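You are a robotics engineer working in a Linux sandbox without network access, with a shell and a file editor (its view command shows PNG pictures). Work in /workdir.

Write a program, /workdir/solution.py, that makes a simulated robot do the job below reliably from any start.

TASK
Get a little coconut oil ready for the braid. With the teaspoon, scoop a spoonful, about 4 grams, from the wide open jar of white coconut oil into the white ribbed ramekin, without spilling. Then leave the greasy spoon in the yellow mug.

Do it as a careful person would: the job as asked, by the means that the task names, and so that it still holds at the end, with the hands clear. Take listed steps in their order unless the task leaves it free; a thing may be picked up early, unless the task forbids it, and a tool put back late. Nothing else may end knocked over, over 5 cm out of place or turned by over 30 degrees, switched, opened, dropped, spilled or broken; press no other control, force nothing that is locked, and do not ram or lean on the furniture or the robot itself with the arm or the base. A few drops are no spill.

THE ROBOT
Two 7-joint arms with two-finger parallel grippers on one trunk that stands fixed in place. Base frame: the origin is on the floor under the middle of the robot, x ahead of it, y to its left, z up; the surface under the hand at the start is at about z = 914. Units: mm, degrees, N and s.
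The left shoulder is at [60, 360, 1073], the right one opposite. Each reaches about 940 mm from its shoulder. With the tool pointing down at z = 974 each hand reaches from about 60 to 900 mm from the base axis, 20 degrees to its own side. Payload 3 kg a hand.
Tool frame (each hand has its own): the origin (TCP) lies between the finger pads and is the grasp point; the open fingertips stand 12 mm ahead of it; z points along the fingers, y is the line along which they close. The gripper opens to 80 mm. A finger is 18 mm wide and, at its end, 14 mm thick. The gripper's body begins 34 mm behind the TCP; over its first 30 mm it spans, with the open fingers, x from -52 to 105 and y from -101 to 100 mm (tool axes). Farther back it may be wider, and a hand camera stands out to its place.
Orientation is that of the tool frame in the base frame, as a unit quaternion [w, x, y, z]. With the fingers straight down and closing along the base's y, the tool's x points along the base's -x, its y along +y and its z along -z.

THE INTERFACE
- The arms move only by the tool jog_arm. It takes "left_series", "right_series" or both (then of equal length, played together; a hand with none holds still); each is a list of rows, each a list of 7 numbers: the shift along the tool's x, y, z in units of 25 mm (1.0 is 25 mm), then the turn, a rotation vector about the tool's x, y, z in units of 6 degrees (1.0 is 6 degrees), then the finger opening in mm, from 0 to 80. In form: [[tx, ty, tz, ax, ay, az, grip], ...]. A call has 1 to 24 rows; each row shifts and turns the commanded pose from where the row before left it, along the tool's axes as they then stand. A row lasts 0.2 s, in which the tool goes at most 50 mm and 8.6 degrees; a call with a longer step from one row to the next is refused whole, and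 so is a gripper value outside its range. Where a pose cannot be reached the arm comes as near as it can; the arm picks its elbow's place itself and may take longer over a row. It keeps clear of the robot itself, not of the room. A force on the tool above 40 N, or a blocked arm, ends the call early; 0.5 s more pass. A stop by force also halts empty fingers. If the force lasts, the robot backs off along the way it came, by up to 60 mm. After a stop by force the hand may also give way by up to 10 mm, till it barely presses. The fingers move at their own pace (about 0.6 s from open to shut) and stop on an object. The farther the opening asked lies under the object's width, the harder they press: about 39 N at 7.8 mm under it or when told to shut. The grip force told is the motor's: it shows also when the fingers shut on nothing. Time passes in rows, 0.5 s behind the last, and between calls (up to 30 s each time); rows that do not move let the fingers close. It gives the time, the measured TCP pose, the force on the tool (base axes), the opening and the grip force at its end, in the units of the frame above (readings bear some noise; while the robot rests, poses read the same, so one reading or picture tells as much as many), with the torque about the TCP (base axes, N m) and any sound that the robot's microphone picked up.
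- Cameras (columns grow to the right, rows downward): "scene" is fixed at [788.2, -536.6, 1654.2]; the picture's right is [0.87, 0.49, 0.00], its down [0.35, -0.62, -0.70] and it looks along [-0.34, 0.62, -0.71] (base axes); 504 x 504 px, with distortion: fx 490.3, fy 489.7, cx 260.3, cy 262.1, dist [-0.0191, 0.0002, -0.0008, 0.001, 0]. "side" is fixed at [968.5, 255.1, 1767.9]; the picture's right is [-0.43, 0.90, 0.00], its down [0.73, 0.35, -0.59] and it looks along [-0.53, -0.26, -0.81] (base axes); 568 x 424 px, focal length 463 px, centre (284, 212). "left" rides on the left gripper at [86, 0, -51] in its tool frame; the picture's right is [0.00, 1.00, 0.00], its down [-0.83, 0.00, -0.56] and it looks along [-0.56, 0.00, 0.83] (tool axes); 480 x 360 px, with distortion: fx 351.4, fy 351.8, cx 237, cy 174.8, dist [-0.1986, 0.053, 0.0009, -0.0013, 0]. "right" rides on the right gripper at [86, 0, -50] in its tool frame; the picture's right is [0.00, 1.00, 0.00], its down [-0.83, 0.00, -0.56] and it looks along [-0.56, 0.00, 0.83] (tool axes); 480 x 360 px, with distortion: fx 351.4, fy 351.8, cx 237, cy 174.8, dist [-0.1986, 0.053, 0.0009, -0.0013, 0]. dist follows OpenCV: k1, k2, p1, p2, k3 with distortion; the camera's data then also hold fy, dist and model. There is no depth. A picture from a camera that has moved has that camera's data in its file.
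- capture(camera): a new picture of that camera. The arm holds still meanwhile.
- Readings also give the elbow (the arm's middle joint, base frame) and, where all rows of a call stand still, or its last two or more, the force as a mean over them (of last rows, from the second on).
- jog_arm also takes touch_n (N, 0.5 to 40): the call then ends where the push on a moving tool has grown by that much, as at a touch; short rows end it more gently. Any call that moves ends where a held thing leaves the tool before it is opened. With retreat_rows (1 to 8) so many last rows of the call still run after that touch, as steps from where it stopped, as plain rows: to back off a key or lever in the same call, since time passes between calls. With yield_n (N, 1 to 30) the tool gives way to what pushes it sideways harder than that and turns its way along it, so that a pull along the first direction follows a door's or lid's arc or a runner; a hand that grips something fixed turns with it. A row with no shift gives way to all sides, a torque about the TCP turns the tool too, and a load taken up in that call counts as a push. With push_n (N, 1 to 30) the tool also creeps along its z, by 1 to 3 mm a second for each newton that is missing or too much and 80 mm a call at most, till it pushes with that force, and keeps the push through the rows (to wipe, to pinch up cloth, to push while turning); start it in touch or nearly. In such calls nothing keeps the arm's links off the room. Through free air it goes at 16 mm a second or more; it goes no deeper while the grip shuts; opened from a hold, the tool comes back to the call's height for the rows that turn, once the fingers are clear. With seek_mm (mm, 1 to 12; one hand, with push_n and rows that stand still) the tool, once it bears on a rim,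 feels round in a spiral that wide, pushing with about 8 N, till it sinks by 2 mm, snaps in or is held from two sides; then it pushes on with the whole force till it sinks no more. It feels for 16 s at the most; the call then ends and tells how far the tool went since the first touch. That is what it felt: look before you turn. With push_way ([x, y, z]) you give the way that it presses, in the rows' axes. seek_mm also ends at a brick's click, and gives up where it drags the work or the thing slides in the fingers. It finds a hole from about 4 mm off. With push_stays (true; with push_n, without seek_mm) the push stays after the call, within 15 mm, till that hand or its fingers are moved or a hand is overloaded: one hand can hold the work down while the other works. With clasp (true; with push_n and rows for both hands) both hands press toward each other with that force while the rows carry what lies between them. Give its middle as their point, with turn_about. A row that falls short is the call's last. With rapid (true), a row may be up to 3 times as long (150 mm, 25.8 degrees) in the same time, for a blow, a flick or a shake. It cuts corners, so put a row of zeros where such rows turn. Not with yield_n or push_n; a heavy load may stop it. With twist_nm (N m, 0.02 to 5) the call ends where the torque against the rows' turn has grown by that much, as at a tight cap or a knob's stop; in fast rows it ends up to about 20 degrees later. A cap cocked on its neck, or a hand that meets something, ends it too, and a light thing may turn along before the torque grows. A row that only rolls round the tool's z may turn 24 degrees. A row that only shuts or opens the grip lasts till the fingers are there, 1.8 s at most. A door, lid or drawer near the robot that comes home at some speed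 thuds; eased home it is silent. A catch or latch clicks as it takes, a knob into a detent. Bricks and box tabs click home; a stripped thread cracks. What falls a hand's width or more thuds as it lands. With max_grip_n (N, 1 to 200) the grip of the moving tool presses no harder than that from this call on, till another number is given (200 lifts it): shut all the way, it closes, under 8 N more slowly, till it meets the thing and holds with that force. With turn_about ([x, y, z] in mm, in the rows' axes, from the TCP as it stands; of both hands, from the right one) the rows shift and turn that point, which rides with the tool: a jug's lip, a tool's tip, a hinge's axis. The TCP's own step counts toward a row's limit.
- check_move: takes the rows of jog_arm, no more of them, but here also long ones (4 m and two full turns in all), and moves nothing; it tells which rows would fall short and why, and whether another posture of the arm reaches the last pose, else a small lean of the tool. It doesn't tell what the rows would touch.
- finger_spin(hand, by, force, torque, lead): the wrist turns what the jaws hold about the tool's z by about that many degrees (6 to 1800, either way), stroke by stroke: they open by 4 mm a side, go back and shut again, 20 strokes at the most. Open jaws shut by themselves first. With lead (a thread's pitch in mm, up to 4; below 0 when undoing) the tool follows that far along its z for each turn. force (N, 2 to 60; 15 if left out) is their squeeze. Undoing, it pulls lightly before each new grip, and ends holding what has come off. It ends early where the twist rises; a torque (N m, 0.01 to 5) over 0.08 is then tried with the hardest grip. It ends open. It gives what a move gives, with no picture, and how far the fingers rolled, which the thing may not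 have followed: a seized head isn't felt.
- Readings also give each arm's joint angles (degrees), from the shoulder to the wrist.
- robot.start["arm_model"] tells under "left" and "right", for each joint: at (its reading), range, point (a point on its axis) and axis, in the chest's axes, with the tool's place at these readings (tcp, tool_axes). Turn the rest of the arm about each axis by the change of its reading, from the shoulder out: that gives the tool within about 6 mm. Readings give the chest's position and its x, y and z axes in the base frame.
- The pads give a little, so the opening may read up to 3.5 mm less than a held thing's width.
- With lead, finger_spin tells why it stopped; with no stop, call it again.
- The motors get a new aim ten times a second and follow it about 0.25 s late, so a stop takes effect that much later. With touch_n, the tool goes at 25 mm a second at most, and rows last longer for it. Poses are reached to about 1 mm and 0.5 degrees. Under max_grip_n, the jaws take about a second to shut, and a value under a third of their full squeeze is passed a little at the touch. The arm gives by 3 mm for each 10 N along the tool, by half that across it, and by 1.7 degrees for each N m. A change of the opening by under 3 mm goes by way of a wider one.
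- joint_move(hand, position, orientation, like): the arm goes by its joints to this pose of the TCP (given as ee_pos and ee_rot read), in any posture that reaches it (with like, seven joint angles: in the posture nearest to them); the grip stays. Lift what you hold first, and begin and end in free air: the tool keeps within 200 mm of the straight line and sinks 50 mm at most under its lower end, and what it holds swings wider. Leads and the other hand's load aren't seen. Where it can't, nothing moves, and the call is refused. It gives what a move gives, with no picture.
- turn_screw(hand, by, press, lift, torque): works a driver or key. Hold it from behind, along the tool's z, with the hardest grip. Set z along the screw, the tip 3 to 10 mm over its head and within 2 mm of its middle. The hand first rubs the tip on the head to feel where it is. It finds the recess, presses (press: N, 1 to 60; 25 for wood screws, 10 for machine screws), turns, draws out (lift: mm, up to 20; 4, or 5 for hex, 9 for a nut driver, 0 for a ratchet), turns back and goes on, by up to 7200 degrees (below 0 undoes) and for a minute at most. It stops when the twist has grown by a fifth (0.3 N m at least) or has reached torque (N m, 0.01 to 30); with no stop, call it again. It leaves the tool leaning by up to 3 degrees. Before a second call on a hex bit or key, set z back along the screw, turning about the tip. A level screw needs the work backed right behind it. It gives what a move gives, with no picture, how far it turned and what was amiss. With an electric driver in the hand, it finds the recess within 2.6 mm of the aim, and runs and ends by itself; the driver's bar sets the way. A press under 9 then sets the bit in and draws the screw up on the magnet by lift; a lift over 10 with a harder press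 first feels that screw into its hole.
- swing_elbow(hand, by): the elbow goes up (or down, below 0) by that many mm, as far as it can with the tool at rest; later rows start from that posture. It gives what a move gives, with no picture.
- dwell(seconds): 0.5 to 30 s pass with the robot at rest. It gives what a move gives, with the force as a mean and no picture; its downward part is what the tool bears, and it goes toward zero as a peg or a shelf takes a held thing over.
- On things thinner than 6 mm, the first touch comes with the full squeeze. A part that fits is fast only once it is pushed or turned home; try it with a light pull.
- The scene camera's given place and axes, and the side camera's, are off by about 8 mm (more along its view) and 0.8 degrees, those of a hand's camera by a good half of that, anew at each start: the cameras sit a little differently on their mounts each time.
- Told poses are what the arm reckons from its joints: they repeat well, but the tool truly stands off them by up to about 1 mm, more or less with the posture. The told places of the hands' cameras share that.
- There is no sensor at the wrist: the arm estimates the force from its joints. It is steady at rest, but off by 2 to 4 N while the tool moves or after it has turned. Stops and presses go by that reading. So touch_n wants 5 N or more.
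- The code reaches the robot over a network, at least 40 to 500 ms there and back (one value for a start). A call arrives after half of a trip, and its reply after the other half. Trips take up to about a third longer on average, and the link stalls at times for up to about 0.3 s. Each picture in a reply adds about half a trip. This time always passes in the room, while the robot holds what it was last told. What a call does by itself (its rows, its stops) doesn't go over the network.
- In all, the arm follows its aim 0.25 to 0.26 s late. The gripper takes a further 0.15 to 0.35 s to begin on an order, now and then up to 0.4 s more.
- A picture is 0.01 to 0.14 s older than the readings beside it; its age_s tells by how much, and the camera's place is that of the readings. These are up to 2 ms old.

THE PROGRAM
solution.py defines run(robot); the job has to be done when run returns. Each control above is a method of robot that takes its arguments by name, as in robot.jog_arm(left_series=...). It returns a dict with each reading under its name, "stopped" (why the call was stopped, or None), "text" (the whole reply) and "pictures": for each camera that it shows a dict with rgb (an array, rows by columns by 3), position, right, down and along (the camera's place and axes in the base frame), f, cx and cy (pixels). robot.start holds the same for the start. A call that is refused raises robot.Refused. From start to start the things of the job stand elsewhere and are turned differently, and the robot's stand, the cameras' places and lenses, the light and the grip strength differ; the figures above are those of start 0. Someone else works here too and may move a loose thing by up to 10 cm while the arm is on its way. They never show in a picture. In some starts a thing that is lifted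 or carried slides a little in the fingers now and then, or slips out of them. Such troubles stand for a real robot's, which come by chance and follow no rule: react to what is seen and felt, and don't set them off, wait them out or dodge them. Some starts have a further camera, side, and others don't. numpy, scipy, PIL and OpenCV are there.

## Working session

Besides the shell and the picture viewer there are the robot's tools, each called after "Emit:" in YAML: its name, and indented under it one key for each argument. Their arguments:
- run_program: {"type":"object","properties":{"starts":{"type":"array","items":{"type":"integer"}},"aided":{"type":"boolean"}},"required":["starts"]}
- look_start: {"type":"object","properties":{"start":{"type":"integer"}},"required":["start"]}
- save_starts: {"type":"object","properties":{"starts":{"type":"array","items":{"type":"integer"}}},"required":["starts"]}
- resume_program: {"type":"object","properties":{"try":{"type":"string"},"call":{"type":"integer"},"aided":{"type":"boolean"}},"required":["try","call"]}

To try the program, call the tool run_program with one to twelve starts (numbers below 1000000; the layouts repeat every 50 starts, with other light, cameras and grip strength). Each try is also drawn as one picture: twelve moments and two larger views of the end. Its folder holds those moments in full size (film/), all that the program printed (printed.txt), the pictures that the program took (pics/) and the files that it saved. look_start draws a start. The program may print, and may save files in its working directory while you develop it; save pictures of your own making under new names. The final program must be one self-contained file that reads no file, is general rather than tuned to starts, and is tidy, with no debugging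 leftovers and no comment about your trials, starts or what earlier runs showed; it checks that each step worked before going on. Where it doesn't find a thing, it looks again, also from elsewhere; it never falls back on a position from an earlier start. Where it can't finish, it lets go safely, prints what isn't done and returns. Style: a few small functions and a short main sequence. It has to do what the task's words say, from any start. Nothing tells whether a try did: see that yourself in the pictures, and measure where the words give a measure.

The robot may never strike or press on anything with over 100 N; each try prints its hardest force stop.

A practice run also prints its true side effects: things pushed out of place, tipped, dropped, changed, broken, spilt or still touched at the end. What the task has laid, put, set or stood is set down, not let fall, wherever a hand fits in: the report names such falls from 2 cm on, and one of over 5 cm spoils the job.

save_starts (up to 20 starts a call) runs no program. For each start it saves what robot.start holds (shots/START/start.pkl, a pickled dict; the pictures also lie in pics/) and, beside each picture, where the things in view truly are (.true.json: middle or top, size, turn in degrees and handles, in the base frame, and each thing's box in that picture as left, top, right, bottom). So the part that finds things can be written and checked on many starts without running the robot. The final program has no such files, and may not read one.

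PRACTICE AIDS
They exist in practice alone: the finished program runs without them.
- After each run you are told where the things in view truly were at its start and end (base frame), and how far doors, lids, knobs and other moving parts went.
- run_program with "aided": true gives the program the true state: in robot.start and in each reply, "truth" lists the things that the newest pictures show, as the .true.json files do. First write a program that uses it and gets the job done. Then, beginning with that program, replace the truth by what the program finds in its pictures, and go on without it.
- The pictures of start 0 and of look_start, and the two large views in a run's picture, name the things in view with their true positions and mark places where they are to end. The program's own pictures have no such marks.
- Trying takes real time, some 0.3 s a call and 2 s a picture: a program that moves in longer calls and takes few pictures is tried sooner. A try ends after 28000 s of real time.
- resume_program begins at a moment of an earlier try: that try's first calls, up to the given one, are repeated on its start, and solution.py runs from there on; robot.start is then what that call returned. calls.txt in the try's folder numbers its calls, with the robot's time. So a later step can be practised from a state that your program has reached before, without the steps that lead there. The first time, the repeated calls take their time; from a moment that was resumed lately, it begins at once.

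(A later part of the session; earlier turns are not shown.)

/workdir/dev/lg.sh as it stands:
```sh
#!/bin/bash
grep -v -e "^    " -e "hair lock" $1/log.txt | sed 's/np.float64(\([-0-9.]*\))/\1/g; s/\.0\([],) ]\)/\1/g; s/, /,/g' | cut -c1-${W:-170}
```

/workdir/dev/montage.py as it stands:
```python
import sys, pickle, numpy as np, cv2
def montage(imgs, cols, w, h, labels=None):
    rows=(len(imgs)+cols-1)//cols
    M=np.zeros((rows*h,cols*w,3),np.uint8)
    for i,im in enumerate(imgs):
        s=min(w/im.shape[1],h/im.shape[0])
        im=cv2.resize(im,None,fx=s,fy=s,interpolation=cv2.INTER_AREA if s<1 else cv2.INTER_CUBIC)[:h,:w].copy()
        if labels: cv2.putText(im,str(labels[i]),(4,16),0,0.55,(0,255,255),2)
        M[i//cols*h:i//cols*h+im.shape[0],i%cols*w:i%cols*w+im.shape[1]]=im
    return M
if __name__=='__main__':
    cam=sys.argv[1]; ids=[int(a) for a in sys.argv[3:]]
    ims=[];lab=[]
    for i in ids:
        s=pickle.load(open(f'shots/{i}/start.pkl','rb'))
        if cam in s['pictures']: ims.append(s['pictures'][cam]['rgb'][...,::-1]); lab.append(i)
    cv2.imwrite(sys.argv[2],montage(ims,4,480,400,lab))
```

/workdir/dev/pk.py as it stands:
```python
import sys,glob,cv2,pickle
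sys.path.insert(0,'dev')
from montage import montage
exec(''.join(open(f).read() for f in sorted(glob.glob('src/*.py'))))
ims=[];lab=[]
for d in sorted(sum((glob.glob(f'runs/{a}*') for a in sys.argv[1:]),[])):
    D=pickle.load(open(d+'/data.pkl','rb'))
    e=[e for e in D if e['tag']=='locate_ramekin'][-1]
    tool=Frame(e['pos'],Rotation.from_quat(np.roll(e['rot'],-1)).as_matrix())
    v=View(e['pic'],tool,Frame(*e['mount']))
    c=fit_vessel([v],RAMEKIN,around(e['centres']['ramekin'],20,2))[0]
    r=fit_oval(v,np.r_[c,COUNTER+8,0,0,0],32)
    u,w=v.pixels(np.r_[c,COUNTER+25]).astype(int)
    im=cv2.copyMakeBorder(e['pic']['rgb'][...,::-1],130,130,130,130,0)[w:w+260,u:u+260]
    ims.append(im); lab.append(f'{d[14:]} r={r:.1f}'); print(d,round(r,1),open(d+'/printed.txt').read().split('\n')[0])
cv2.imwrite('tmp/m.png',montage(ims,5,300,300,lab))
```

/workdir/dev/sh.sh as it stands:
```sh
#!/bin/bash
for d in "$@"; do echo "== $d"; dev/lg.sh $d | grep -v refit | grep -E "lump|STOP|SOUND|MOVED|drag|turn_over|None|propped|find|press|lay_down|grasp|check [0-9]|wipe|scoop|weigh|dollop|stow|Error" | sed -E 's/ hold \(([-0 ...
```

Emit:
run_program:
  starts: [305,311,339,317,318,343,302,309,315,324,335,321]

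```text
start 305: the program ran to its end; ended at 223 s after 112 calls; force stops 0; side effects: none; picture: runs/061_start305/film.png
truly, at the start (base frame, mm): teaspoon middle [527.0, 153.0, 921.0], turned -130.0 degrees; coconut oil jar middle [495.0, -29.0, 954.0], turned 96.0 degrees; oil dish middle [777.0, -179.0, 937.0], turned -132.0 degrees; mug middle [609.0, -163.0, 961.0], turned -137.0 degrees; popcorn key middle [545.0, -398.0, 1092.0], slid to -0.0 (shut 0.0, open 2.0); potato key middle [524.0, -398.0, 1092.0], slid to -0.0 (shut 0.0, open 2.0); pizza key middle [503.0, -398.0, 1092.0], slid to -0.0 (shut 0.0, open 2.0); drink key middle [545.0, -398.0, 1078.0], slid to -0.0 (shut 0.0, open 2.0); plate key middle [524.0, -398.0, 1078.0], slid to -0.0 (shut 0.0, open 2.0); veg key middle [503.0, -398.0, 1078.0], slid to -0.0 (shut 0.0, open 2.0); reheat key middle [545.0, -398.0, 1064.0], slid to -0.0 (shut 0.0, open 2.0); soften key middle [524.0, -398.0, 1064.0], slid to -0.0 (shut 0.0, open 2.0); melt key middle [502.0, -398.0, 1064.0], slid to -0.0 (shut 0.0, open 2.0); ten second key middle [545.0, -398.0, 1050.0], slid to -0.0 (shut 0.0, open 2.0); thirty second key middle [524.0, -398.0, 1050.0], slid to -0.0 (shut 0.0, open 2.0); one minute key middle [502.0, -398.0, 1050.0], slid to -0.0 (shut 0.0, open 2.0)
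truly, at the end (base frame, mm): teaspoon middle [610.0, -148.0, 980.0], turned -21.0 degrees; coconut oil jar middle [495.0, -29.0, 954.0], turned 96.0 degrees; oil dish middle [777.0, -179.0, 937.0], turned -132.0 degrees; mug middle [609.0, -163.0, 961.0], turned -137.0 degrees; pizza key middle [503.0, -398.0, 1092.0], slid to -0.0 (shut 0.0, open 2.0); veg key middle [503.0, -398.0, 1078.0], slid to -0.0 (shut 0.0, open 2.0); potato key middle [524.0, -398.0, 1092.0], slid to -0.0 (shut 0.0, open 2.0); melt key middle [502.0, -398.0, 1064.0], slid to -0.0 (shut 0.0, open 2.0); plate key middle [524.0, -398.0, 1078.0], slid to -0.0 (shut 0.0, open 2.0); popcorn key middle [545.0, -398.0, 1092.0], slid to -0.0 (shut 0.0, open 2.0); one minute key middle [502.0, -398.0, 1050.0], slid to -0.0 (shut 0.0, open 2.0); soften key middle [524.0, -398.0, 1064.0], slid to -0.0 (shut 0.0, open 2.0); drink key middle [545.0, -398.0, 1078.0], slid to -0.0 (shut 0.0, open 2.0); thirty second key middle [524.0, -398.0, 1050.0], slid to -0.0 (shut 0.0, open 2.0); reheat key middle [545.0, -398.0, 1064.0], slid to -0.0 (shut 0.0, open 2.0); ten second key middle [545.0, -398.0, 1050.0], slid to -0.0 (shut 0.0, open 2.0)
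truly, parts that move: popcorn key slides from 0 (shut) to 2 (open) mm: -0 at the start, -0 to -0 on the way, -0 at the end; potato key slides from 0 (shut) to 2 (open) mm: -0 at the start, -0 to -0 on the way, -0 at the end; pizza key slides from 0 (shut) to 2 (open) mm: -0 at the start, -0 to -0 on the way, -0 at the end; drink key slides from 0 (shut) to 2 (open) mm: -0 at the start, -0 to -0 on the way, -0 at the end; plate key slides from 0 (shut) to 2 (open) mm: -0 at the start, -0 to -0 on the way, -0 at the end; veg key slides from 0 (shut) to 2 (open) mm: -0 at the start, -0 to -0 on the way, -0 at the end; reheat key slides from 0 (shut) to 2 (open) mm: -0 at the start, -0 to -0 on the way, -0 at the end; soften key slides from 0 (shut) to 2 (open) mm: -0 at the start, -0 to -0 on the way, -0 at the end
The spoon carries about 4.3 g of oil.
Done: a spoonful of oil in the ramekin.
Done: the spoon in the mug.

start 311: the program ran to its end; ended at 182 s after 77 calls; force stops 0; side effects: none; picture: runs/061_start311/film.png
truly, at the start (base frame, mm): teaspoon middle [665.0, 192.0, 921.0], turned 114.0 degrees; coconut oil jar middle [614.0, -159.0, 954.0], turned 120.0 degrees; oil dish middle [820.0, -18.0, 937.0], turned 76.0 degrees; mug middle [756.0, -227.0, 961.0], turned 44.0 degrees; pizza key middle [553.0, -348.0, 1092.0], slid to -0.0 (shut 0.0, open 2.0); potato key middle [574.0, -348.0, 1092.0], slid to -0.0 (shut 0.0, open 2.0); veg key middle [553.0, -348.0, 1078.0], slid to -0.0 (shut 0.0, open 2.0); popcorn key middle [595.0, -348.0, 1092.0], slid to -0.0 (shut 0.0, open 2.0); plate key middle [574.0, -348.0, 1078.0], slid to -0.0 (shut 0.0, open 2.0); melt key middle [552.0, -348.0, 1064.0], slid to -0.0 (shut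 0.0, open 2.0); drink key middle [595.0, -348.0, 1078.0], slid to -0.0 (shut 0.0, open 2.0); soften key middle [574.0, -348.0, 1064.0], slid to -0.0 (shut 0.0, open 2.0); one minute key middle [552.0, -348.0, 1050.0], slid to -0.0 (shut 0.0, open 2.0); reheat key middle [595.0, -348.0, 1064.0], slid to -0.0 (shut 0.0, open 2.0); thirty second key middle [574.0, -348.0, 1050.0], slid to -0.0 (shut 0.0, open 2.0); ten second key middle [595.0, -348.0, 1050.0], slid to -0.0 (shut 0.0, open 2.0)
truly, at the end (base frame, mm): teaspoon middle [749.0, -252.0, 981.0], turned 120.0 degrees; coconut oil jar middle [614.0, -159.0, 954.0], turned 120.0 degrees; oil dish middle [820.0, -18.0, 937.0], turned 76.0 degrees; mug middle [756.0, -227.0, 961.0], turned 44.0 degrees; pizza key middle [553.0, -348.0, 1092.0], slid to -0.0 (shut 0.0, open 2.0); veg key middle [553.0, -348.0, 1078.0], slid to -0.0 (shut 0.0, open 2.0); potato key middle [574.0, -348.0, 1092.0], slid to -0.0 (shut 0.0, open 2.0); melt key middle [552.0, -348.0, 1064.0], slid to -0.0 (shut 0.0, open 2.0); plate key middle [574.0, -348.0, 1078.0], slid to -0.0 (shut 0.0, open 2.0); one minute key middle [552.0, -348.0, 1050.0], slid to -0.0 (shut 0.0, open 2.0); popcorn key middle [595.0, -348.0, 1092.0], slid to -0.0 (shut 0.0, open 2.0); soften key middle [574.0, -348.0, 1064.0], slid to -0.0 (shut 0.0, open 2.0); drink key middle [595.0, -348.0, 1078.0], slid to -0.0 (shut 0.0, open 2.0); thirty second key middle [574.0, -348.0, 1050.0], slid to -0.0 (shut 0.0, open 2.0); reheat key middle [595.0, -348.0, 1064.0], slid to -0.0 (shut 0.0, open 2.0); harbour picture middle [463.0, -737.0, 1355.0], turned 180.0 degrees
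truly, parts that move: pizza key slides from 0 (shut) to 2 (open) mm: -0 at the start, -0 to -0 on the way, -0 at the end; potato key slides from 0 (shut) to 2 (open) mm: -0 at the start, -0 to -0 on the way, -0 at the end; veg key slides from 0 (shut) to 2 (open) mm: -0 at the start, -0 to -0 on the way, -0 at the end; popcorn key slides from 0 (shut) to 2 (open) mm: -0 at the start, -0 to -0 on the way, -0 at the end; plate key slides from 0 (shut) to 2 (open) mm: -0 at the start, -0 to -0 on the way, -0 at the end; melt key slides from 0 (shut) to 2 (open) mm: -0 at the start, -0 to -0 on the way, -0 at the end; drink key slides from 0 (shut) to 2 (open) mm: -0 at the start, -0 to -0 on the way, -0 at the end; soften key slides from 0 (shut) to 2 (open) mm: -0 at the start, -0 to -0 on the way, -0 at the end
The spoon carries about 4.2 g of oil.
Done: a spoonful of oil in the ramekin.
Done: the spoon in the mug.

start 339: the program ran to its end; ended at 240 s after 91 calls; force stops 0; side effects: none; picture: runs/061_start339/film.png
truly, at the start (base frame, mm): teaspoon middle [701.0, 442.0, 921.0], turned 110.0 degrees; coconut oil jar middle [491.0, 17.0, 954.0], turned 14.0 degrees; oil dish middle [832.0, -31.0, 937.0], turned 47.0 degrees; mug middle [747.0, -178.0, 961.0], turned 56.0 degrees; pizza key middle [553.0, -398.0, 1092.0], slid to -0.0 (shut 0.0, open 2.0); potato key middle [574.0, -398.0, 1092.0], slid to -0.0 (shut 0.0, open 2.0); veg key middle [553.0, -398.0, 1078.0], slid to -0.0 (shut 0.0, open 2.0); popcorn key middle [595.0, -398.0, 1092.0], slid to -0.0 (shut 0.0, open 2.0); plate key middle [574.0, -398.0, 1078.0], slid to -0.0 (shut 0.0, open 2.0); melt key middle [552.0, -398.0, 1064.0], slid to -0.0 (shut 0.0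, open 2.0); drink key middle [595.0, -398.0, 1078.0], slid to -0.0 (shut 0.0, open 2.0); soften key middle [574.0, -398.0, 1064.0], slid to -0.0 (shut 0.0, open 2.0); one minute key middle [552.0, -398.0, 1050.0], slid to -0.0 (shut 0.0, open 2.0); reheat key middle [595.0, -398.0, 1064.0], slid to -0.0 (shut 0.0, open 2.0); thirty second key middle [574.0, -398.0, 1050.0], slid to -0.0 (shut 0.0, open 2.0); ten second key middle [595.0, -398.0, 1050.0], slid to -0.0 (shut 0.0, open 2.0)
truly, at the end (base frame, mm): teaspoon middle [748.0, -203.0, 981.0], turned 140.0 degrees; coconut oil jar middle [491.0, 17.0, 954.0], turned 14.0 degrees; oil dish middle [832.0, -31.0, 937.0], turned 47.0 degrees; mug middle [747.0, -178.0, 961.0], turned 56.0 degrees; popcorn key middle [595.0, -398.0, 1092.0], slid to -0.0 (shut 0.0, open 2.0); drink key middle [595.0, -398.0, 1078.0], slid to -0.0 (shut 0.0, open 2.0); reheat key middle [595.0, -398.0, 1064.0], slid to -0.0 (shut 0.0, open 2.0); door release button middle [573.0, -396.0, 956.0], slid to -0.0 (shut 0.0, open 5.0)
truly, parts that move: pizza key slides from 0 (shut) to 2 (open) mm: -0 at the start, -0 to -0 on the way, -0 at the end; potato key slides from 0 (shut) to 2 (open) mm: -0 at the start, -0 to -0 on the way, -0 at the end; veg key slides from 0 (shut) to 2 (open) mm: -0 at the start, -0 to -0 on the way, -0 at the end; popcorn key slides from 0 (shut) to 2 (open) mm: -0 at the start, -0 to -0 on the way, -0 at the end; plate key slides from 0 (shut) to 2 (open) mm: -0 at the start, -0 to -0 on the way, -0 at the end; melt key slides from 0 (shut) to 2 (open) mm: -0 at the start, -0 to -0 on the way, -0 at the end; drink key slides from 0 (shut) to 2 (open) mm: -0 at the start, -0 to -0 on the way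, -0 at the end; soften key slides from 0 (shut) to 2 (open) mm: -0 at the start, -0 to -0 on the way, -0 at the end
The spoon carries about 4.4 g of oil.
Done: a spoonful of oil in the ramekin.
Done: the spoon in the mug.

start 317: the program ran to its end; ended at 188 s after 91 calls; force stops 0; side effects: none; picture: runs/061_start317/film.png
truly, at the start (base frame, mm): teaspoon middle [559.0, 113.0, 921.0], turned 143.0 degrees; coconut oil jar middle [517.0, -37.0, 954.0], turned 46.0 degrees; oil dish middle [778.0, -56.0, 937.0], turned -126.0 degrees; mug middle [817.0, -269.0, 961.0], turned 137.0 degrees; pizza key middle [553.0, -398.0, 1092.0], slid to -0.0 (shut 0.0, open 2.0); potato key middle [574.0, -398.0, 1092.0], slid to -0.0 (shut 0.0, open 2.0); popcorn key middle [595.0, -398.0, 1092.0], slid to -0.0 (shut 0.0, open 2.0); veg key middle [553.0, -398.0, 1078.0], slid to -0.0 (shut 0.0, open 2.0); plate key middle [574.0, -398.0, 1078.0], slid to -0.0 (shut 0.0, open 2.0); drink key middle [595.0, -398.0, 1078.0], slid to -0.0 (shut 0.0, open 2.0); melt key middle [552.0, -398.0, 1064.0], slid to -0.0 (shut 0.0, open 2.0); soften key middle [574.0, -398.0, 1064.0], slid to -0.0 (shut 0.0, open 2.0); reheat key middle [595.0, -398.0, 1064.0], slid to -0.0 (shut 0.0, open 2.0); one minute key middle [552.0, -398.0, 1050.0], slid to -0.0 (shut 0.0, open 2.0); thirty second key middle [574.0, -398.0, 1050.0], slid to -0.0 (shut 0.0, open 2.0); ten second key middle [595.0, -398.0, 1050.0], slid to -0.0 (shut 0.0, open 2.0)
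truly, at the end (base frame, mm): teaspoon middle [839.0, -290.0, 980.0], turned 131.0 degrees; coconut oil jar middle [517.0, -37.0, 954.0], turned 46.0 degrees; oil dish middle [778.0, -56.0, 937.0], turned -126.0 degrees; mug middle [817.0, -269.0, 961.0], turned 137.0 degrees; pizza key middle [553.0, -398.0, 1092.0], slid to -0.0 (shut 0.0, open 2.0); veg key middle [553.0, -398.0, 1078.0], slid to -0.0 (shut 0.0, open 2.0); potato key middle [574.0, -398.0, 1092.0], slid to -0.0 (shut 0.0, open 2.0); melt key middle [552.0, -398.0, 1064.0], slid to -0.0 (shut 0.0, open 2.0); plate key middle [574.0, -398.0, 1078.0], slid to -0.0 (shut 0.0, open 2.0); one minute key middle [552.0, -398.0, 1050.0], slid to -0.0 (shut 0.0, open 2.0); popcorn key middle [595.0, -398.0, 1092.0], slid to -0.0 (shut 0.0, open 2.0); soften key middle [574.0, -398.0, 1064.0], slid to -0.0 (shut 0.0, open 2.0); drink key middle [595.0, -398.0, 1078.0], slid to -0.0 (shut 0.0, open 2.0); thirty second key middle [574.0, -398.0, 1050.0], slid to -0.0 (shut 0.0, open 2.0); reheat key middle [595.0, -398.0, 1064.0], slid to -0.0 (shut 0.0, open 2.0); ten second key middle [595.0, -398.0, 1050.0], slid to -0.0 (shut 0.0, open 2.0)
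truly, parts that move: pizza key slides from 0 (shut) to 2 (open) mm: -0 at the start, -0 to -0 on the way, -0 at the end; potato key slides from 0 (shut) to 2 (open) mm: -0 at the start, -0 to -0 on the way, -0 at the end; popcorn key slides from 0 (shut) to 2 (open) mm: -0 at the start, -0 to -0 on the way, -0 at the end; veg key slides from 0 (shut) to 2 (open) mm: -0 at the start, -0 to -0 on the way, -0 at the end; plate key slides from 0 (shut) to 2 (open) mm: -0 at the start, -0 to -0 on the way, -0 at the end; drink key slides from 0 (shut) to 2 (open) mm: -0 at the start, -0 to -0 on the way, -0 at the end; melt key slides from 0 (shut) to 2 (open) mm: -0 at the start, -0 to -0 on the way, -0 at the end; soften key slides from 0 (shut) to 2 (open) mm: -0 at the start, -0 to -0 on the way, -0 at the end
The spoon carries about 4.2 g of oil.
Done: a spoonful of oil in the ramekin.
Done: the spoon in the mug.

start 318: the program ran to its end; ended at 267 s after 131 calls; force stops 0; side effects: none; picture: runs/061_start318/film.png
truly, at the start (base frame, mm): teaspoon middle [560.0, 379.0, 921.0], turned 62.0 degrees; coconut oil jar middle [541.0, -70.0, 954.0], turned -61.0 degrees; oil dish middle [778.0, -130.0, 937.0], turned 34.0 degrees; mug middle [656.0, -274.0, 961.0], turned 144.0 degrees; popcorn key middle [545.0, -398.0, 1092.0], slid to -0.0 (shut 0.0, open 2.0); potato key middle [524.0, -398.0, 1092.0], slid to -0.0 (shut 0.0, open 2.0); pizza key middle [503.0, -398.0, 1092.0], slid to -0.0 (shut 0.0, open 2.0); drink key middle [545.0, -398.0, 1078.0], slid to -0.0 (shut 0.0, open 2.0); plate key middle [524.0, -398.0, 1078.0], slid to -0.0 (shut 0.0, open 2.0); veg key middle [503.0, -398.0, 1078.0], slid to -0.0 (shut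 0.0, open 2.0); reheat key middle [545.0, -398.0, 1064.0], slid to -0.0 (shut 0.0, open 2.0); soften key middle [524.0, -398.0, 1064.0], slid to -0.0 (shut 0.0, open 2.0); melt key middle [502.0, -398.0, 1064.0], slid to -0.0 (shut 0.0, open 2.0); ten second key middle [545.0, -398.0, 1050.0], slid to -0.0 (shut 0.0, open 2.0); thirty second key middle [524.0, -398.0, 1050.0], slid to -0.0 (shut 0.0, open 2.0); one minute key middle [502.0, -398.0, 1050.0], slid to -0.0 (shut 0.0, open 2.0)
truly, at the end (base frame, mm): teaspoon middle [676.0, -296.0, 980.0], turned 111.0 degrees; coconut oil jar middle [541.0, -70.0, 954.0], turned -61.0 degrees; oil dish middle [778.0, -130.0, 937.0], turned 34.0 degrees; mug middle [656.0, -274.0, 961.0], turned 144.0 degrees; pizza key middle [503.0, -398.0, 1092.0], slid to -0.0 (shut 0.0, open 2.0); veg key middle [503.0, -398.0, 1078.0], slid to -0.0 (shut 0.0, open 2.0); potato key middle [524.0, -398.0, 1092.0], slid to -0.0 (shut 0.0, open 2.0); melt key middle [502.0, -398.0, 1064.0], slid to -0.0 (shut 0.0, open 2.0); plate key middle [524.0, -398.0, 1078.0], slid to -0.0 (shut 0.0, open 2.0); popcorn key middle [545.0, -398.0, 1092.0], slid to -0.0 (shut 0.0, open 2.0); one minute key middle [502.0, -398.0, 1050.0], slid to -0.0 (shut 0.0, open 2.0); soften key middle [524.0, -398.0, 1064.0], slid to -0.0 (shut 0.0, open 2.0); drink key middle [545.0, -398.0, 1078.0], slid to -0.0 (shut 0.0, open 2.0); thirty second key middle [524.0, -398.0, 1050.0], slid to -0.0 (shut 0.0, open 2.0); reheat key middle [545.0, -398.0, 1064.0], slid to -0.0 (shut 0.0, open 2.0); ten second key middle [545.0, -398.0, 1050.0], slid to -0.0 (shut 0.0, open 2.0)
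truly, parts that move: popcorn key slides from 0 (shut) to 2 (open) mm: -0 at the start, -0 to -0 on the way, -0 at the end; potato key slides from 0 (shut) to 2 (open) mm: -0 at the start, -0 to -0 on the way, -0 at the end; pizza key slides from 0 (shut) to 2 (open) mm: -0 at the start, -0 to -0 on the way, -0 at the end; drink key slides from 0 (shut) to 2 (open) mm: -0 at the start, -0 to -0 on the way, -0 at the end; plate key slides from 0 (shut) to 2 (open) mm: -0 at the start, -0 to -0 on the way, -0 at the end; veg key slides from 0 (shut) to 2 (open) mm: -0 at the start, -0 to -0 on the way, -0 at the end; reheat key slides from 0 (shut) to 2 (open) mm: -0 at the start, -0 to -0 on the way, -0 at the end; soften key slides from 0 (shut) to 2 (open) mm: -0 at the start, -0 to -0 on the way, -0 at the end
The spoon carries about 4.3 g of oil.
Done: a spoonful of oil in the ramekin.
Done: the spoon in the mug.

start 343: the program ran to its end; ended at 258 s after 115 calls; force stops 0; side effects: none; picture: runs/061_start343/film.png
truly, at the start (base frame, mm): teaspoon middle [464.0, 271.0, 921.0], turned 106.0 degrees; coconut oil jar middle [588.0, -13.0, 954.0], turned -110.0 degrees; oil dish middle [738.0, 46.0, 937.0], turned 6.0 degrees; mug middle [665.0, -214.0, 961.0], turned -97.0 degrees; pizza key middle [503.0, -348.0, 1092.0], slid to -0.0 (shut 0.0, open 2.0); potato key middle [524.0, -348.0, 1092.0], slid to -0.0 (shut 0.0, open 2.0); popcorn key middle [545.0, -348.0, 1092.0], slid to -0.0 (shut 0.0, open 2.0); veg key middle [503.0, -348.0, 1078.0], slid to -0.0 (shut 0.0, open 2.0); plate key middle [524.0, -348.0, 1078.0], slid to -0.0 (shut 0.0, open 2.0); drink key middle [545.0, -348.0, 1078.0], slid to -0.0 (shut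 0.0, open 2.0); melt key middle [502.0, -348.0, 1064.0], slid to -0.0 (shut 0.0, open 2.0); soften key middle [524.0, -348.0, 1064.0], slid to -0.0 (shut 0.0, open 2.0); reheat key middle [545.0, -348.0, 1064.0], slid to -0.0 (shut 0.0, open 2.0); one minute key middle [502.0, -348.0, 1050.0], slid to -0.0 (shut 0.0, open 2.0); thirty second key middle [524.0, -348.0, 1050.0], slid to -0.0 (shut 0.0, open 2.0); ten second key middle [545.0, -348.0, 1050.0], slid to -0.0 (shut 0.0, open 2.0)
truly, at the end (base frame, mm): teaspoon middle [676.0, -206.0, 980.0], turned 131.0 degrees; coconut oil jar middle [588.0, -13.0, 954.0], turned -110.0 degrees; oil dish middle [738.0, 46.0, 937.0], turned 6.0 degrees; mug middle [665.0, -214.0, 961.0], turned -97.0 degrees; harbour picture middle [413.0, -737.0, 1355.0], turned 180.0 degrees; door release button middle [523.0, -346.0, 956.0], slid to -0.0 (shut 0.0, open 5.0); microwave middle [709.0, -519.0, 1049.0], turned 180.0 degrees
truly, parts that move: pizza key slides from 0 (shut) to 2 (open) mm: -0 at the start, -0 to -0 on the way, -0 at the end; potato key slides from 0 (shut) to 2 (open) mm: -0 at the start, -0 to -0 on the way, -0 at the end; popcorn key slides from 0 (shut) to 2 (open) mm: -0 at the start, -0 to -0 on the way, -0 at the end; veg key slides from 0 (shut) to 2 (open) mm: -0 at the start, -0 to -0 on the way, -0 at the end; plate key slides from 0 (shut) to 2 (open) mm: -0 at the start, -0 to -0 on the way, -0 at the end; drink key slides from 0 (shut) to 2 (open) mm: -0 at the start, -0 to -0 on the way, -0 at the end; melt key slides from 0 (shut) to 2 (open) mm: -0 at the start, -0 to -0 on the way, -0 at the end; soften key slides from 0 (shut) to 2 (open) mm: -0 at the start, -0 to -0 on the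 way, -0 at the end
The spoon carries about 4.2 g of oil.
Done: a spoonful of oil in the ramekin.
Done: the spoon in the mug.

start 302: the program ran to its end; ended at 192 s after 95 calls; force stops 0; side effects: none; picture: runs/061_start302/film.png
truly, at the start (base frame, mm): teaspoon middle [467.0, 276.0, 921.0], turned 50.0 degrees; coconut oil jar middle [645.0, 59.0, 954.0], turned 109.0 degrees; oil dish middle [628.0, -73.0, 937.0], turned 137.0 degrees; mug middle [654.0, -219.0, 961.0], turned -63.0 degrees; potato key middle [524.0, -348.0, 1092.0], slid to -0.0 (shut 0.0, open 2.0); popcorn key middle [545.0, -348.0, 1092.0], slid to -0.0 (shut 0.0, open 2.0); pizza key middle [503.0, -348.0, 1092.0], slid to -0.0 (shut 0.0, open 2.0); plate key middle [524.0, -348.0, 1078.0], slid to -0.0 (shut 0.0, open 2.0); drink key middle [545.0, -348.0, 1078.0], slid to -0.0 (shut 0.0, open 2.0); veg key middle [503.0, -348.0, 1078.0], slid to -0.0 (shut 0.0, open 2.0); soften key middle [524.0, -348.0, 1064.0], slid to -0.0 (shut 0.0, open 2.0); reheat key middle [545.0, -348.0, 1064.0], slid to -0.0 (shut 0.0, open 2.0); melt key middle [502.0, -348.0, 1064.0], slid to -0.0 (shut 0.0, open 2.0); thirty second key middle [524.0, -348.0, 1050.0], slid to -0.0 (shut 0.0, open 2.0); ten second key middle [545.0, -348.0, 1050.0], slid to -0.0 (shut 0.0, open 2.0); one minute key middle [502.0, -348.0, 1050.0], slid to -0.0 (shut 0.0, open 2.0)
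truly, at the end (base frame, mm): teaspoon middle [633.0, -202.0, 980.0], turned -11.0 degrees; coconut oil jar middle [645.0, 59.0, 954.0], turned 109.0 degrees; oil dish middle [628.0, -73.0, 937.0], turned 137.0 degrees; mug middle [654.0, -219.0, 961.0], turned -63.0 degrees; potato key middle [524.0, -348.0, 1092.0], slid to -0.0 (shut 0.0, open 2.0); popcorn key middle [545.0, -348.0, 1092.0], slid to -0.0 (shut 0.0, open 2.0); drink key middle [545.0, -348.0, 1078.0], slid to -0.0 (shut 0.0, open 2.0); harbour picture middle [413.0, -737.0, 1355.0], turned 180.0 degrees; start key middle [502.0, -348.0, 985.0], slid to -0.0 (shut 0.0, open 2.0); stop key middle [544.0, -348.0, 985.0], slid to -0.0 (shut 0.0, open 2.0); door release button middle [523.0, -346.0, 956.0], slid to -0.0 (shut 0.0, open 5.0); microwave middle [709.0, -519.0, 1049.0], turned 180.0 degrees
truly, parts that move: potato key slides from 0 (shut) to 2 (open) mm: -0 at the start, -0 to -0 on the way, -0 at the end; popcorn key slides from 0 (shut) to 2 (open) mm: -0 at the start, -0 to -0 on the way, -0 at the end; pizza key slides from 0 (shut) to 2 (open) mm: -0 at the start, -0 to -0 on the way, -0 at the end; plate key slides from 0 (shut) to 2 (open) mm: -0 at the start, -0 to -0 on the way, -0 at the end; drink key slides from 0 (shut) to 2 (open) mm: -0 at the start, -0 to -0 on the way, -0 at the end; veg key slides from 0 (shut) to 2 (open) mm: -0 at the start, -0 to -0 on the way, -0 at the end; soften key slides from 0 (shut) to 2 (open) mm: -0 at the start, -0 to -0 on the way, -0 at the end; reheat key slides from 0 (shut) to 2 (open) mm: -0 at the start, -0 to -0 on the way, -0 at the end
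The spoon carries about 3.8 g of oil.
Done: a spoonful of oil in the ramekin.
Done: the spoon in the mug.

start 309: the program ran to its end; ended at 245 s after 126 calls; force stops 0; side effects: none; picture: runs/061_start309/film.png
truly, at the start (base frame, mm): teaspoon middle [581.0, 320.0, 921.0], turned 25.0 degrees; coconut oil jar middle [443.0, -182.0, 954.0], turned -37.0 degrees; oil dish middle [539.0, -17.0, 937.0], turned 68.0 degrees; mug middle [772.0, -142.0, 961.0], turned -95.0 degrees; potato key middle [524.0, -398.0, 1092.0], slid to -0.0 (shut 0.0, open 2.0); popcorn key middle [545.0, -398.0, 1092.0], slid to -0.0 (shut 0.0, open 2.0); pizza key middle [503.0, -398.0, 1092.0], slid to -0.0 (shut 0.0, open 2.0); plate key middle [524.0, -398.0, 1078.0], slid to -0.0 (shut 0.0, open 2.0); drink key middle [545.0, -398.0, 1078.0], slid to -0.0 (shut 0.0, open 2.0); veg key middle [503.0, -398.0, 1078.0], slid to -0.0 (shut 0.0, open 2.0); soften key middle [524.0, -398.0, 1064.0], slid to -0.0 (shut 0.0, open 2.0); reheat key middle [545.0, -398.0, 1064.0], slid to -0.0 (shut 0.0, open 2.0); melt key middle [503.0, -398.0, 1064.0], slid to -0.0 (shut 0.0, open 2.0); thirty second key middle [524.0, -398.0, 1050.0], slid to -0.0 (shut 0.0, open 2.0); ten second key middle [545.0, -398.0, 1050.0], slid to -0.0 (shut 0.0, open 2.0); one minute key middle [503.0, -398.0, 1050.0], slid to -0.0 (shut 0.0, open 2.0)
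truly, at the end (base frame, mm): teaspoon middle [781.0, -113.0, 980.0], turned -120.0 degrees; coconut oil jar middle [443.0, -182.0, 954.0], turned -37.0 degrees; oil dish middle [539.0, -17.0, 937.0], turned 68.0 degrees; mug middle [772.0, -142.0, 961.0], turned -95.0 degrees; door release button middle [524.0, -396.0, 956.0], slid to -0.0 (shut 0.0, open 5.0); microwave middle [709.0, -569.0, 1049.0], turned -180.0 degrees
truly, parts that move: potato key slides from 0 (shut) to 2 (open) mm: -0 at the start, -0 to -0 on the way, -0 at the end; popcorn key slides from 0 (shut) to 2 (open) mm: -0 at the start, -0 to -0 on the way, -0 at the end; pizza key slides from 0 (shut) to 2 (open) mm: -0 at the start, -0 to -0 on the way, -0 at the end; plate key slides from 0 (shut) to 2 (open) mm: -0 at the start, -0 to -0 on the way, -0 at the end; drink key slides from 0 (shut) to 2 (open) mm: -0 at the start, -0 to -0 on the way, -0 at the end; veg key slides from 0 (shut) to 2 (open) mm: -0 at the start, -0 to -0 on the way, -0 at the end; soften key slides from 0 (shut) to 2 (open) mm: -0 at the start, -0 to -0 on the way, -0 at the end; reheat key slides from 0 (shut) to 2 (open) mm: -0 at the start, -0 to -0 on the way, -0 at the end
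The spoon carries about 4.4 g of oil.
Done: a spoonful of oil in the ramekin.
Done: the spoon in the mug.

start 315: the program ran to its end; ended at 169 s after 92 calls; force stops 0; side effects: none; picture: runs/061_start315/film.png
truly, at the start (base frame, mm): teaspoon middle [471.0, 77.0, 921.0], turned 100.0 degrees; coconut oil jar middle [640.0, -60.0, 954.0], turned 22.0 degrees; oil dish middle [660.0, -215.0, 937.0], turned -82.0 degrees; mug middle [515.0, -194.0, 961.0], turned -88.0 degrees; popcorn key middle [495.0, -448.0, 1092.0], slid to -0.0 (shut 0.0, open 2.0); potato key middle [474.0, -448.0, 1092.0], slid to -0.0 (shut 0.0, open 2.0); pizza key middle [453.0, -448.0, 1092.0], slid to -0.0 (shut 0.0, open 2.0); drink key middle [495.0, -448.0, 1078.0], slid to -0.0 (shut 0.0, open 2.0); plate key middle [474.0, -448.0, 1078.0], slid to -0.0 (shut 0.0, open 2.0); veg key middle [453.0, -448.0, 1078.0], slid to -0.0 (shut 0.0, open 2.0); reheat key middle [495.0, -448.0, 1064.0], slid to -0.0 (shut 0.0, open 2.0); soften key middle [474.0, -448.0, 1064.0], slid to -0.0 (shut 0.0, open 2.0); melt key middle [453.0, -448.0, 1064.0], slid to -0.0 (shut 0.0, open 2.0); ten second key middle [495.0, -448.0, 1050.0], slid to -0.0 (shut 0.0, open 2.0); thirty second key middle [474.0, -448.0, 1050.0], slid to -0.0 (shut 0.0, open 2.0); one minute key middle [453.0, -448.0, 1050.0], slid to -0.0 (shut 0.0, open 2.0)
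truly, at the end (base frame, mm): teaspoon middle [513.0, -162.0, 981.0], turned -90.0 degrees; coconut oil jar middle [640.0, -60.0, 954.0], turned 22.0 degrees; oil dish middle [660.0, -215.0, 937.0], turned -82.0 degrees; mug middle [515.0, -194.0, 961.0], turned -88.0 degrees; pizza key middle [453.0, -448.0, 1092.0], slid to -0.0 (shut 0.0, open 2.0); potato key middle [474.0, -448.0, 1092.0], slid to -0.0 (shut 0.0, open 2.0); veg key middle [453.0, -448.0, 1078.0], slid to -0.0 (shut 0.0, open 2.0); plate key middle [474.0, -448.0, 1078.0], slid to -0.0 (shut 0.0, open 2.0); popcorn key middle [495.0, -448.0, 1092.0], slid to -0.0 (shut 0.0, open 2.0); melt key middle [453.0, -448.0, 1064.0], slid to -0.0 (shut 0.0, open 2.0); drink key middle [495.0, -448.0, 1078.0], slid to -0.0 (shut 0.0, open 2.0); soften key middle [474.0, -448.0, 1064.0], slid to -0.0 (shut 0.0, open 2.0); one minute key middle [453.0, -448.0, 1050.0], slid to -0.0 (shut 0.0, open 2.0); reheat key middle [495.0, -448.0, 1064.0], slid to -0.0 (shut 0.0, open 2.0); thirty second key middle [474.0, -448.0, 1050.0], slid to -0.0 (shut 0.0, open 2.0); three key middle [452.0, -448.0, 1030.0], slid to -0.0 (shut 0.0, open 2.0)
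truly, parts that move: popcorn key slides from 0 (shut) to 2 (open) mm: -0 at the start, -0 to -0 on the way, -0 at the end; potato key slides from 0 (shut) to 2 (open) mm: -0 at the start, -0 to -0 on the way, -0 at the end; pizza key slides from 0 (shut) to 2 (open) mm: -0 at the start, -0 to -0 on the way, -0 at the end; drink key slides from 0 (shut) to 2 (open) mm: -0 at the start, -0 to -0 on the way, -0 at the end; plate key slides from 0 (shut) to 2 (open) mm: -0 at the start, -0 to -0 on the way, -0 at the end; veg key slides from 0 (shut) to 2 (open) mm: -0 at the start, -0 to -0 on the way, -0 at the end; reheat key slides from 0 (shut) to 2 (open) mm: -0 at the start, -0 to -0 on the way, -0 at the end; soften key slides from 0 (shut) to 2 (open) mm: -0 at the start, -0 to -0 on the way, -0 at the end
The spoon carries about 3.7 g of oil.
Done: a spoonful of oil in the ramekin.
Done: the spoon in the mug.

start 324: the program ran to its end; ended at 175 s after 85 calls; force stops 0; side effects: none; picture: runs/061_start324/film.png
truly, at the start (base frame, mm): teaspoon middle [501.0, -3.0, 921.0], turned 123.0 degrees; coconut oil jar middle [537.0, -162.0, 954.0], turned 179.0 degrees; oil dish middle [669.0, -49.0, 937.0], turned -10.0 degrees; mug middle [587.0, -290.0, 961.0], turned 2.0 degrees; pizza key middle [503.0, -448.0, 1092.0], slid to -0.0 (shut 0.0, open 2.0); potato key middle [524.0, -448.0, 1092.0], slid to -0.0 (shut 0.0, open 2.0); popcorn key middle [545.0, -448.0, 1092.0], slid to -0.0 (shut 0.0, open 2.0); veg key middle [503.0, -448.0, 1078.0], slid to -0.0 (shut 0.0, open 2.0); plate key middle [524.0, -448.0, 1078.0], slid to -0.0 (shut 0.0, open 2.0); drink key middle [545.0, -448.0, 1078.0], slid to -0.0 (shut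 0.0, open 2.0); melt key middle [503.0, -448.0, 1064.0], slid to -0.0 (shut 0.0, open 2.0); soften key middle [524.0, -448.0, 1064.0], slid to -0.0 (shut 0.0, open 2.0); reheat key middle [545.0, -448.0, 1064.0], slid to -0.0 (shut 0.0, open 2.0); one minute key middle [503.0, -448.0, 1050.0], slid to -0.0 (shut 0.0, open 2.0); thirty second key middle [524.0, -448.0, 1050.0], slid to -0.0 (shut 0.0, open 2.0); ten second key middle [545.0, -448.0, 1050.0], slid to -0.0 (shut 0.0, open 2.0)
truly, at the end (base frame, mm): teaspoon middle [578.0, -299.0, 980.0], turned 139.0 degrees; coconut oil jar middle [537.0, -162.0, 954.0], turned 179.0 degrees; oil dish middle [669.0, -49.0, 937.0], turned -10.0 degrees; mug middle [587.0, -290.0, 961.0], turned 2.0 degrees; pizza key middle [503.0, -448.0, 1092.0], slid to -0.0 (shut 0.0, open 2.0); veg key middle [503.0, -448.0, 1078.0], slid to -0.0 (shut 0.0, open 2.0); potato key middle [524.0, -448.0, 1092.0], slid to -0.0 (shut 0.0, open 2.0); melt key middle [503.0, -448.0, 1064.0], slid to -0.0 (shut 0.0, open 2.0); plate key middle [524.0, -448.0, 1078.0], slid to -0.0 (shut 0.0, open 2.0); popcorn key middle [545.0, -448.0, 1092.0], slid to -0.0 (shut 0.0, open 2.0); one minute key middle [503.0, -448.0, 1050.0], slid to -0.0 (shut 0.0, open 2.0); soften key middle [524.0, -448.0, 1064.0], slid to -0.0 (shut 0.0, open 2.0); drink key middle [545.0, -448.0, 1078.0], slid to -0.0 (shut 0.0, open 2.0); thirty second key middle [524.0, -448.0, 1050.0], slid to -0.0 (shut 0.0, open 2.0); reheat key middle [545.0, -448.0, 1064.0], slid to -0.0 (shut 0.0, open 2.0); three key middle [502.0, -448.0, 1030.0], slid to -0.0 (shut 0.0, open 2.0)
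truly, parts that move: pizza key slides from 0 (shut) to 2 (open) mm: -0 at the start, -0 to -0 on the way, -0 at the end; potato key slides from 0 (shut) to 2 (open) mm: -0 at the start, -0 to -0 on the way, -0 at the end; popcorn key slides from 0 (shut) to 2 (open) mm: -0 at the start, -0 to -0 on the way, -0 at the end; veg key slides from 0 (shut) to 2 (open) mm: -0 at the start, -0 to -0 on the way, -0 at the end; plate key slides from 0 (shut) to 2 (open) mm: -0 at the start, -0 to -0 on the way, -0 at the end; drink key slides from 0 (shut) to 2 (open) mm: -0 at the start, -0 to -0 on the way, -0 at the end; melt key slides from 0 (shut) to 2 (open) mm: -0 at the start, -0 to -0 on the way, -0 at the end; soften key slides from 0 (shut) to 2 (open) mm: -0 at the start, -0 to -0 on the way, -0 at the end
The spoon carries about 4.5 g of oil.
Done: a spoonful of oil in the ramekin.
Done: the spoon in the mug.

start 335: the program ran to its end; ended at 217 s after 103 calls; force stops 0; side effects: none; picture: runs/061_start335/film.png
truly, at the start (base frame, mm): teaspoon middle [584.0, 266.0, 921.0], turned 123.0 degrees; coconut oil jar middle [515.0, -63.0, 954.0], turned -52.0 degrees; oil dish middle [660.0, -207.0, 937.0], turned -142.0 degrees; mug middle [798.0, -369.0, 961.0], turned -27.0 degrees; potato key middle [574.0, -448.0, 1092.0], slid to -0.0 (shut 0.0, open 2.0); popcorn key middle [595.0, -448.0, 1092.0], slid to -0.0 (shut 0.0, open 2.0); pizza key middle [553.0, -448.0, 1092.0], slid to -0.0 (shut 0.0, open 2.0); drink key middle [595.0, -448.0, 1078.0], slid to -0.0 (shut 0.0, open 2.0); plate key middle [574.0, -448.0, 1078.0], slid to -0.0 (shut 0.0, open 2.0); veg key middle [553.0, -448.0, 1078.0], slid to -0.0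 (shut 0.0, open 2.0); reheat key middle [595.0, -448.0, 1064.0], slid to -0.0 (shut 0.0, open 2.0); soften key middle [574.0, -448.0, 1064.0], slid to -0.0 (shut 0.0, open 2.0); melt key middle [553.0, -448.0, 1064.0], slid to -0.0 (shut 0.0, open 2.0); ten second key middle [595.0, -448.0, 1050.0], slid to -0.0 (shut 0.0, open 2.0); thirty second key middle [574.0, -448.0, 1050.0], slid to -0.0 (shut 0.0, open 2.0); one minute key middle [553.0, -448.0, 1050.0], slid to -0.0 (shut 0.0, open 2.0)
truly, at the end (base frame, mm): teaspoon middle [786.0, -374.0, 981.0], turned 109.0 degrees; coconut oil jar middle [515.0, -63.0, 954.0], turned -52.0 degrees; oil dish middle [660.0, -207.0, 937.0], turned -142.0 degrees; mug middle [798.0, -369.0, 961.0], turned -27.0 degrees; pizza key middle [553.0, -448.0, 1092.0], slid to -0.0 (shut 0.0, open 2.0); veg key middle [553.0, -448.0, 1078.0], slid to -0.0 (shut 0.0, open 2.0); potato key middle [574.0, -448.0, 1092.0], slid to -0.0 (shut 0.0, open 2.0); melt key middle [553.0, -448.0, 1064.0], slid to -0.0 (shut 0.0, open 2.0); one minute key middle [553.0, -448.0, 1050.0], slid to -0.0 (shut 0.0, open 2.0); popcorn key middle [595.0, -448.0, 1092.0], slid to -0.0 (shut 0.0, open 2.0); soften key middle [574.0, -448.0, 1064.0], slid to -0.0 (shut 0.0, open 2.0); door release button middle [574.0, -446.0, 956.0], slid to -0.0 (shut 0.0, open 5.0)
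truly, parts that move: potato key slides from 0 (shut) to 2 (open) mm: -0 at the start, -0 to -0 on the way, -0 at the end; popcorn key slides from 0 (shut) to 2 (open) mm: -0 at the start, -0 to -0 on the way, -0 at the end; pizza key slides from 0 (shut) to 2 (open) mm: -0 at the start, -0 to -0 on the way, -0 at the end; drink key slides from 0 (shut) to 2 (open) mm: -0 at the start, -0 to -0 on the way, -0 at the end; plate key slides from 0 (shut) to 2 (open) mm: -0 at the start, -0 to -0 on the way, -0 at the end; veg key slides from 0 (shut) to 2 (open) mm: -0 at the start, -0 to -0 on the way, -0 at the end; reheat key slides from 0 (shut) to 2 (open) mm: -0 at the start, -0 to -0 on the way, -0 at the end; soften key slides from 0 (shut) to 2 (open) mm: -0 at the start, -0 to -0 on the way, -0 at the end
The spoon carries about 4.5 g of oil.
Done: a spoonful of oil in the ramekin.
Done: the spoon in the mug.

start 321: the program ran to its end; ended at 291 s after 151 calls; force stops 0; side effects: none; picture: runs/061_start321/film.png
truly, at the start (base frame, mm): teaspoon middle [522.0, 104.0, 921.0], turned -174.0 degrees; coconut oil jar middle [573.0, -223.0, 954.0], turned 110.0 degrees; oil dish middle [668.0, -86.0, 937.0], turned -118.0 degrees; mug middle [799.0, -349.0, 961.0], turned 38.0 degrees; pizza key middle [553.0, -448.0, 1092.0], slid to -0.0 (shut 0.0, open 2.0); potato key middle [574.0, -448.0, 1092.0], slid to -0.0 (shut 0.0, open 2.0); popcorn key middle [595.0, -448.0, 1092.0], slid to -0.0 (shut 0.0, open 2.0); veg key middle [553.0, -448.0, 1078.0], slid to -0.0 (shut 0.0, open 2.0); plate key middle [574.0, -448.0, 1078.0], slid to -0.0 (shut 0.0, open 2.0); melt key middle [553.0, -448.0, 1064.0], slid to -0.0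 (shut 0.0, open 2.0); one minute key middle [553.0, -448.0, 1050.0], slid to -0.0 (shut 0.0, open 2.0); start key middle [552.0, -448.0, 985.0], slid to -0.0 (shut 0.0, open 2.0); door release button middle [574.0, -446.0, 956.0], slid to -0.0 (shut 0.0, open 5.0); microwave middle [759.0, -619.0, 1049.0], turned -180.0 degrees; microwave door middle [800.0, -461.0, 1055.0], turned to -0.0 degrees (shut 0.0, open 100.0); glass turntable middle [798.0, -625.0, 959.0], turned to 0.0 degrees (shut 0.0, open 360.0)
truly, at the end (base frame, mm): teaspoon middle [794.0, -378.0, 984.0], turned 120.0 degrees; coconut oil jar middle [573.0, -223.0, 954.0], turned 110.0 degrees; oil dish middle [668.0, -86.0, 937.0], turned -118.0 degrees; mug middle [799.0, -349.0, 961.0], turned 38.0 degrees; pizza key middle [553.0, -448.0, 1092.0], slid to -0.0 (shut 0.0, open 2.0); potato key middle [574.0, -448.0, 1092.0], slid to -0.0 (shut 0.0, open 2.0); door release button middle [574.0, -446.0, 956.0], slid to -0.0 (shut 0.0, open 5.0)
truly, parts that move: pizza key slides from 0 (shut) to 2 (open) mm: -0 at the start, -0 to -0 on the way, -0 at the end; potato key slides from 0 (shut) to 2 (open) mm: -0 at the start, -0 to -0 on the way, -0 at the end; popcorn key slides from 0 (shut) to 2 (open) mm: -0 at the start, -0 to -0 on the way, -0 at the end; veg key slides from 0 (shut) to 2 (open) mm: -0 at the start, -0 to -0 on the way, -0 at the end; plate key slides from 0 (shut) to 2 (open) mm: -0 at the start, -0 to -0 on the way, -0 at the end; melt key slides from 0 (shut) to 2 (open) mm: -0 at the start, -0 to -0 on the way, -0 at the end; one minute key slides from 0 (shut) to 2 (open) mm: -0 at the start, -0 to -0 on the way, -0 at the end; start key slides from 0 (shut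) to 2 (open) mm: -0 at the start, -0 to -0 on the way, -0 at the end
The spoon carries about 3.7 g of oil.
Done: a spoonful of oil in the ramekin.
Done: the spoon in the mug.
```

```bash
cd /workdir && dev/sh.sh runs/061_* | sed -E 's/STOP [0-9]+ stopped in row [0-9]+ \([a-z]+ hand\): the force on the tool ?//g; s/STOP ([0-9]+) stopped in row [0-9]+ \([a-z]+ hand\): the held thing l[a-z ]*/SLIP\1 /g; s/\(-[0-9,.]*\)//g'; python dev/pk.py 061 >/dev/null
```

```text
== runs/061_start302
S0.89 |grasp right@20 |lay_down right@28 |grasp right@33 |scoop@41 h-12/34 h-13/36 L12.9(0.61) h-12/33 h-13/37 L10.92(0.66) |wipe@62 h-12/34 L10.45(0.51) h-12/28 L0(0.3) |stow_spoon@73 h-12/28 P0.59 END 192.1 None 
== runs/061_start305
S0.62 |grasp right@20 |find_spoon@27 S0.85 S0.83 |grasp left@34 |press_level @39  |lay_down right@47 |grasp right@53 |scoop@64 h-13/34 h-13/35 L12(0.66) |wipe@74 h-13/32 L11.09(0.55) h-13/26 L0(0.18) |stow_spoon@90 h-12/24 P0.58 END 222.7 None 
== runs/061_start309
S0.9 |grasp right@20 |scoop@30 SLIP32 |find_spoon@34 S0.93 S0.93 |grasp right@43 |press_level @49 |scoop@57 SLIP59 |find_spoon@61 S0.87 S0.92 |grasp right@68 |press_level @74 |scoop@82 h-12/34 h-10/39 L12.34(0.54) |wipe@93 h-9/38 L11.14(0.48) h-9/33 L0(0.27) |stow_spoon@104 h-8/36 P0.61 END 244.8 None 
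== runs/061_start311
S0.85 |grasp right@20 |scoop@28 h-12/34 h-12/36 L11.68(0.63) |wipe@38 h-12/36 L10.71(0.44) h-12/30 L0(0.34) |stow_spoon@54 h-12/29 P0.59  chose right None effort False  chose right None effort False END 182.4 None 
== runs/061_start315
S0.8 |grasp right@20 |find_spoon@27 S0.72 S0.69 |grasp right@33 |press_level @38 |scoop@46 h-13/34 h-13/37 L10.51(0.67) |wipe@56 h-11/37 L10.35(0.63) h-7/32 L0(0.17) |stow_spoon@70 h-7/33 P0.64 END 169.5 None 
== runs/061_start317
S0.72 |grasp right@20 |lay_down right@30 |grasp right@35 |scoop@43 h-13/34 h-14/35 L11.85(0.63) |wipe@53 h-13/35 L12.38(0.61) h-13/30 L0(0.21) |stow_spoon@65   check 66 right hand would fall short: row 1 (row 1: the ar   check 67 right hand would fall short: row 1 (row 1: the ar h-14/31 P0.58 END 187.9 None 
== runs/061_start318
S0.92 |grasp right@20 |find_spoon@30 S0.91 S0.94 |grasp left@38 |press_level @43  |lay_down right@51 |grasp right@57 |scoop@66 h-12/34 h-12/37 L12.92(0.62) h-13/35 h-13/37 L13.02(0.57) h-13/35 h-12/37 L11.96(0.63) |wipe@96 h-12/35 L12.23(0.65) h-12/28 L0(0.19) |stow_spoon@107 h-12/28 P0.53 END 266.5 None 
== runs/061_start321
S0.56 S0.63 |grasp right@40 |find_spoon@47 S0.87 S0.77 |grasp left@54 |press_level @59  |lay_down right@67 SLIP69 |find_spoon@71 S0.85 S0.79 |grasp left@77 |press_level @82 |lay_down right@90 |grasp right@96 |scoop@104 h-11/34 h-11/35 L10.67(0.64) |wipe@115 h-11/35 L9.97(0.59) h-11/29 L0(0.14) |stow_spoon@127 h-11/28 P0.56 END 290.9 None 
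== runs/061_start324
S0.73 |grasp right@20 |scoop@31 h-13/35 h-13/36 L9.86(0.69) h-13/35 h-13/36 L12.51(0.61) |wipe@52 h-13/34 L10.92(0.7) h-13/31 L0(0.15) |stow_spoon@63 h-12/29 P0.62 END 174.6 None 
== runs/061_start335
S0.86 |grasp right@20 |scoop@28 SLIP30 |find_spoon@32 S0.9 S0.9 |grasp right@40 |press_level @46 |scoop@57 h-10/38 h-11/39 L12.38(0.7) |wipe@67 h-11/37 L10.67(0.67) h-8/37 L0(0.2) |stow_spoon@78 h-2/39 P0.54 END 217.2 None 
== runs/061_start339
S0.82 |grasp left@21 |lay_down right@29 |grasp right@36 |scoop@45 h-13/35 h-13/36 L12.24(0.59) |wipe@55 h-13/35 L13.19(0.63) h-13/29 L0(0.17) |stow_spoon@70 h-13/27 P0.51  chose right None effort False  chose right None effort False END 239.5 None 
== runs/061_start343
S0.86 |grasp right@20 |find_spoon@27 S0.9 S0.92 |grasp right@36 |press_level @42 |scoop@57 h-12/36 h-12/36 L8.62(0.73) h-12/36 h-12/37 L11.77(0.66) |wipe@78 h-12/36 L12.73(0.61) h-12/33 L0(0.26) |stow_spoon@93 h-11/32 P0.59 END 257.8 None 
```

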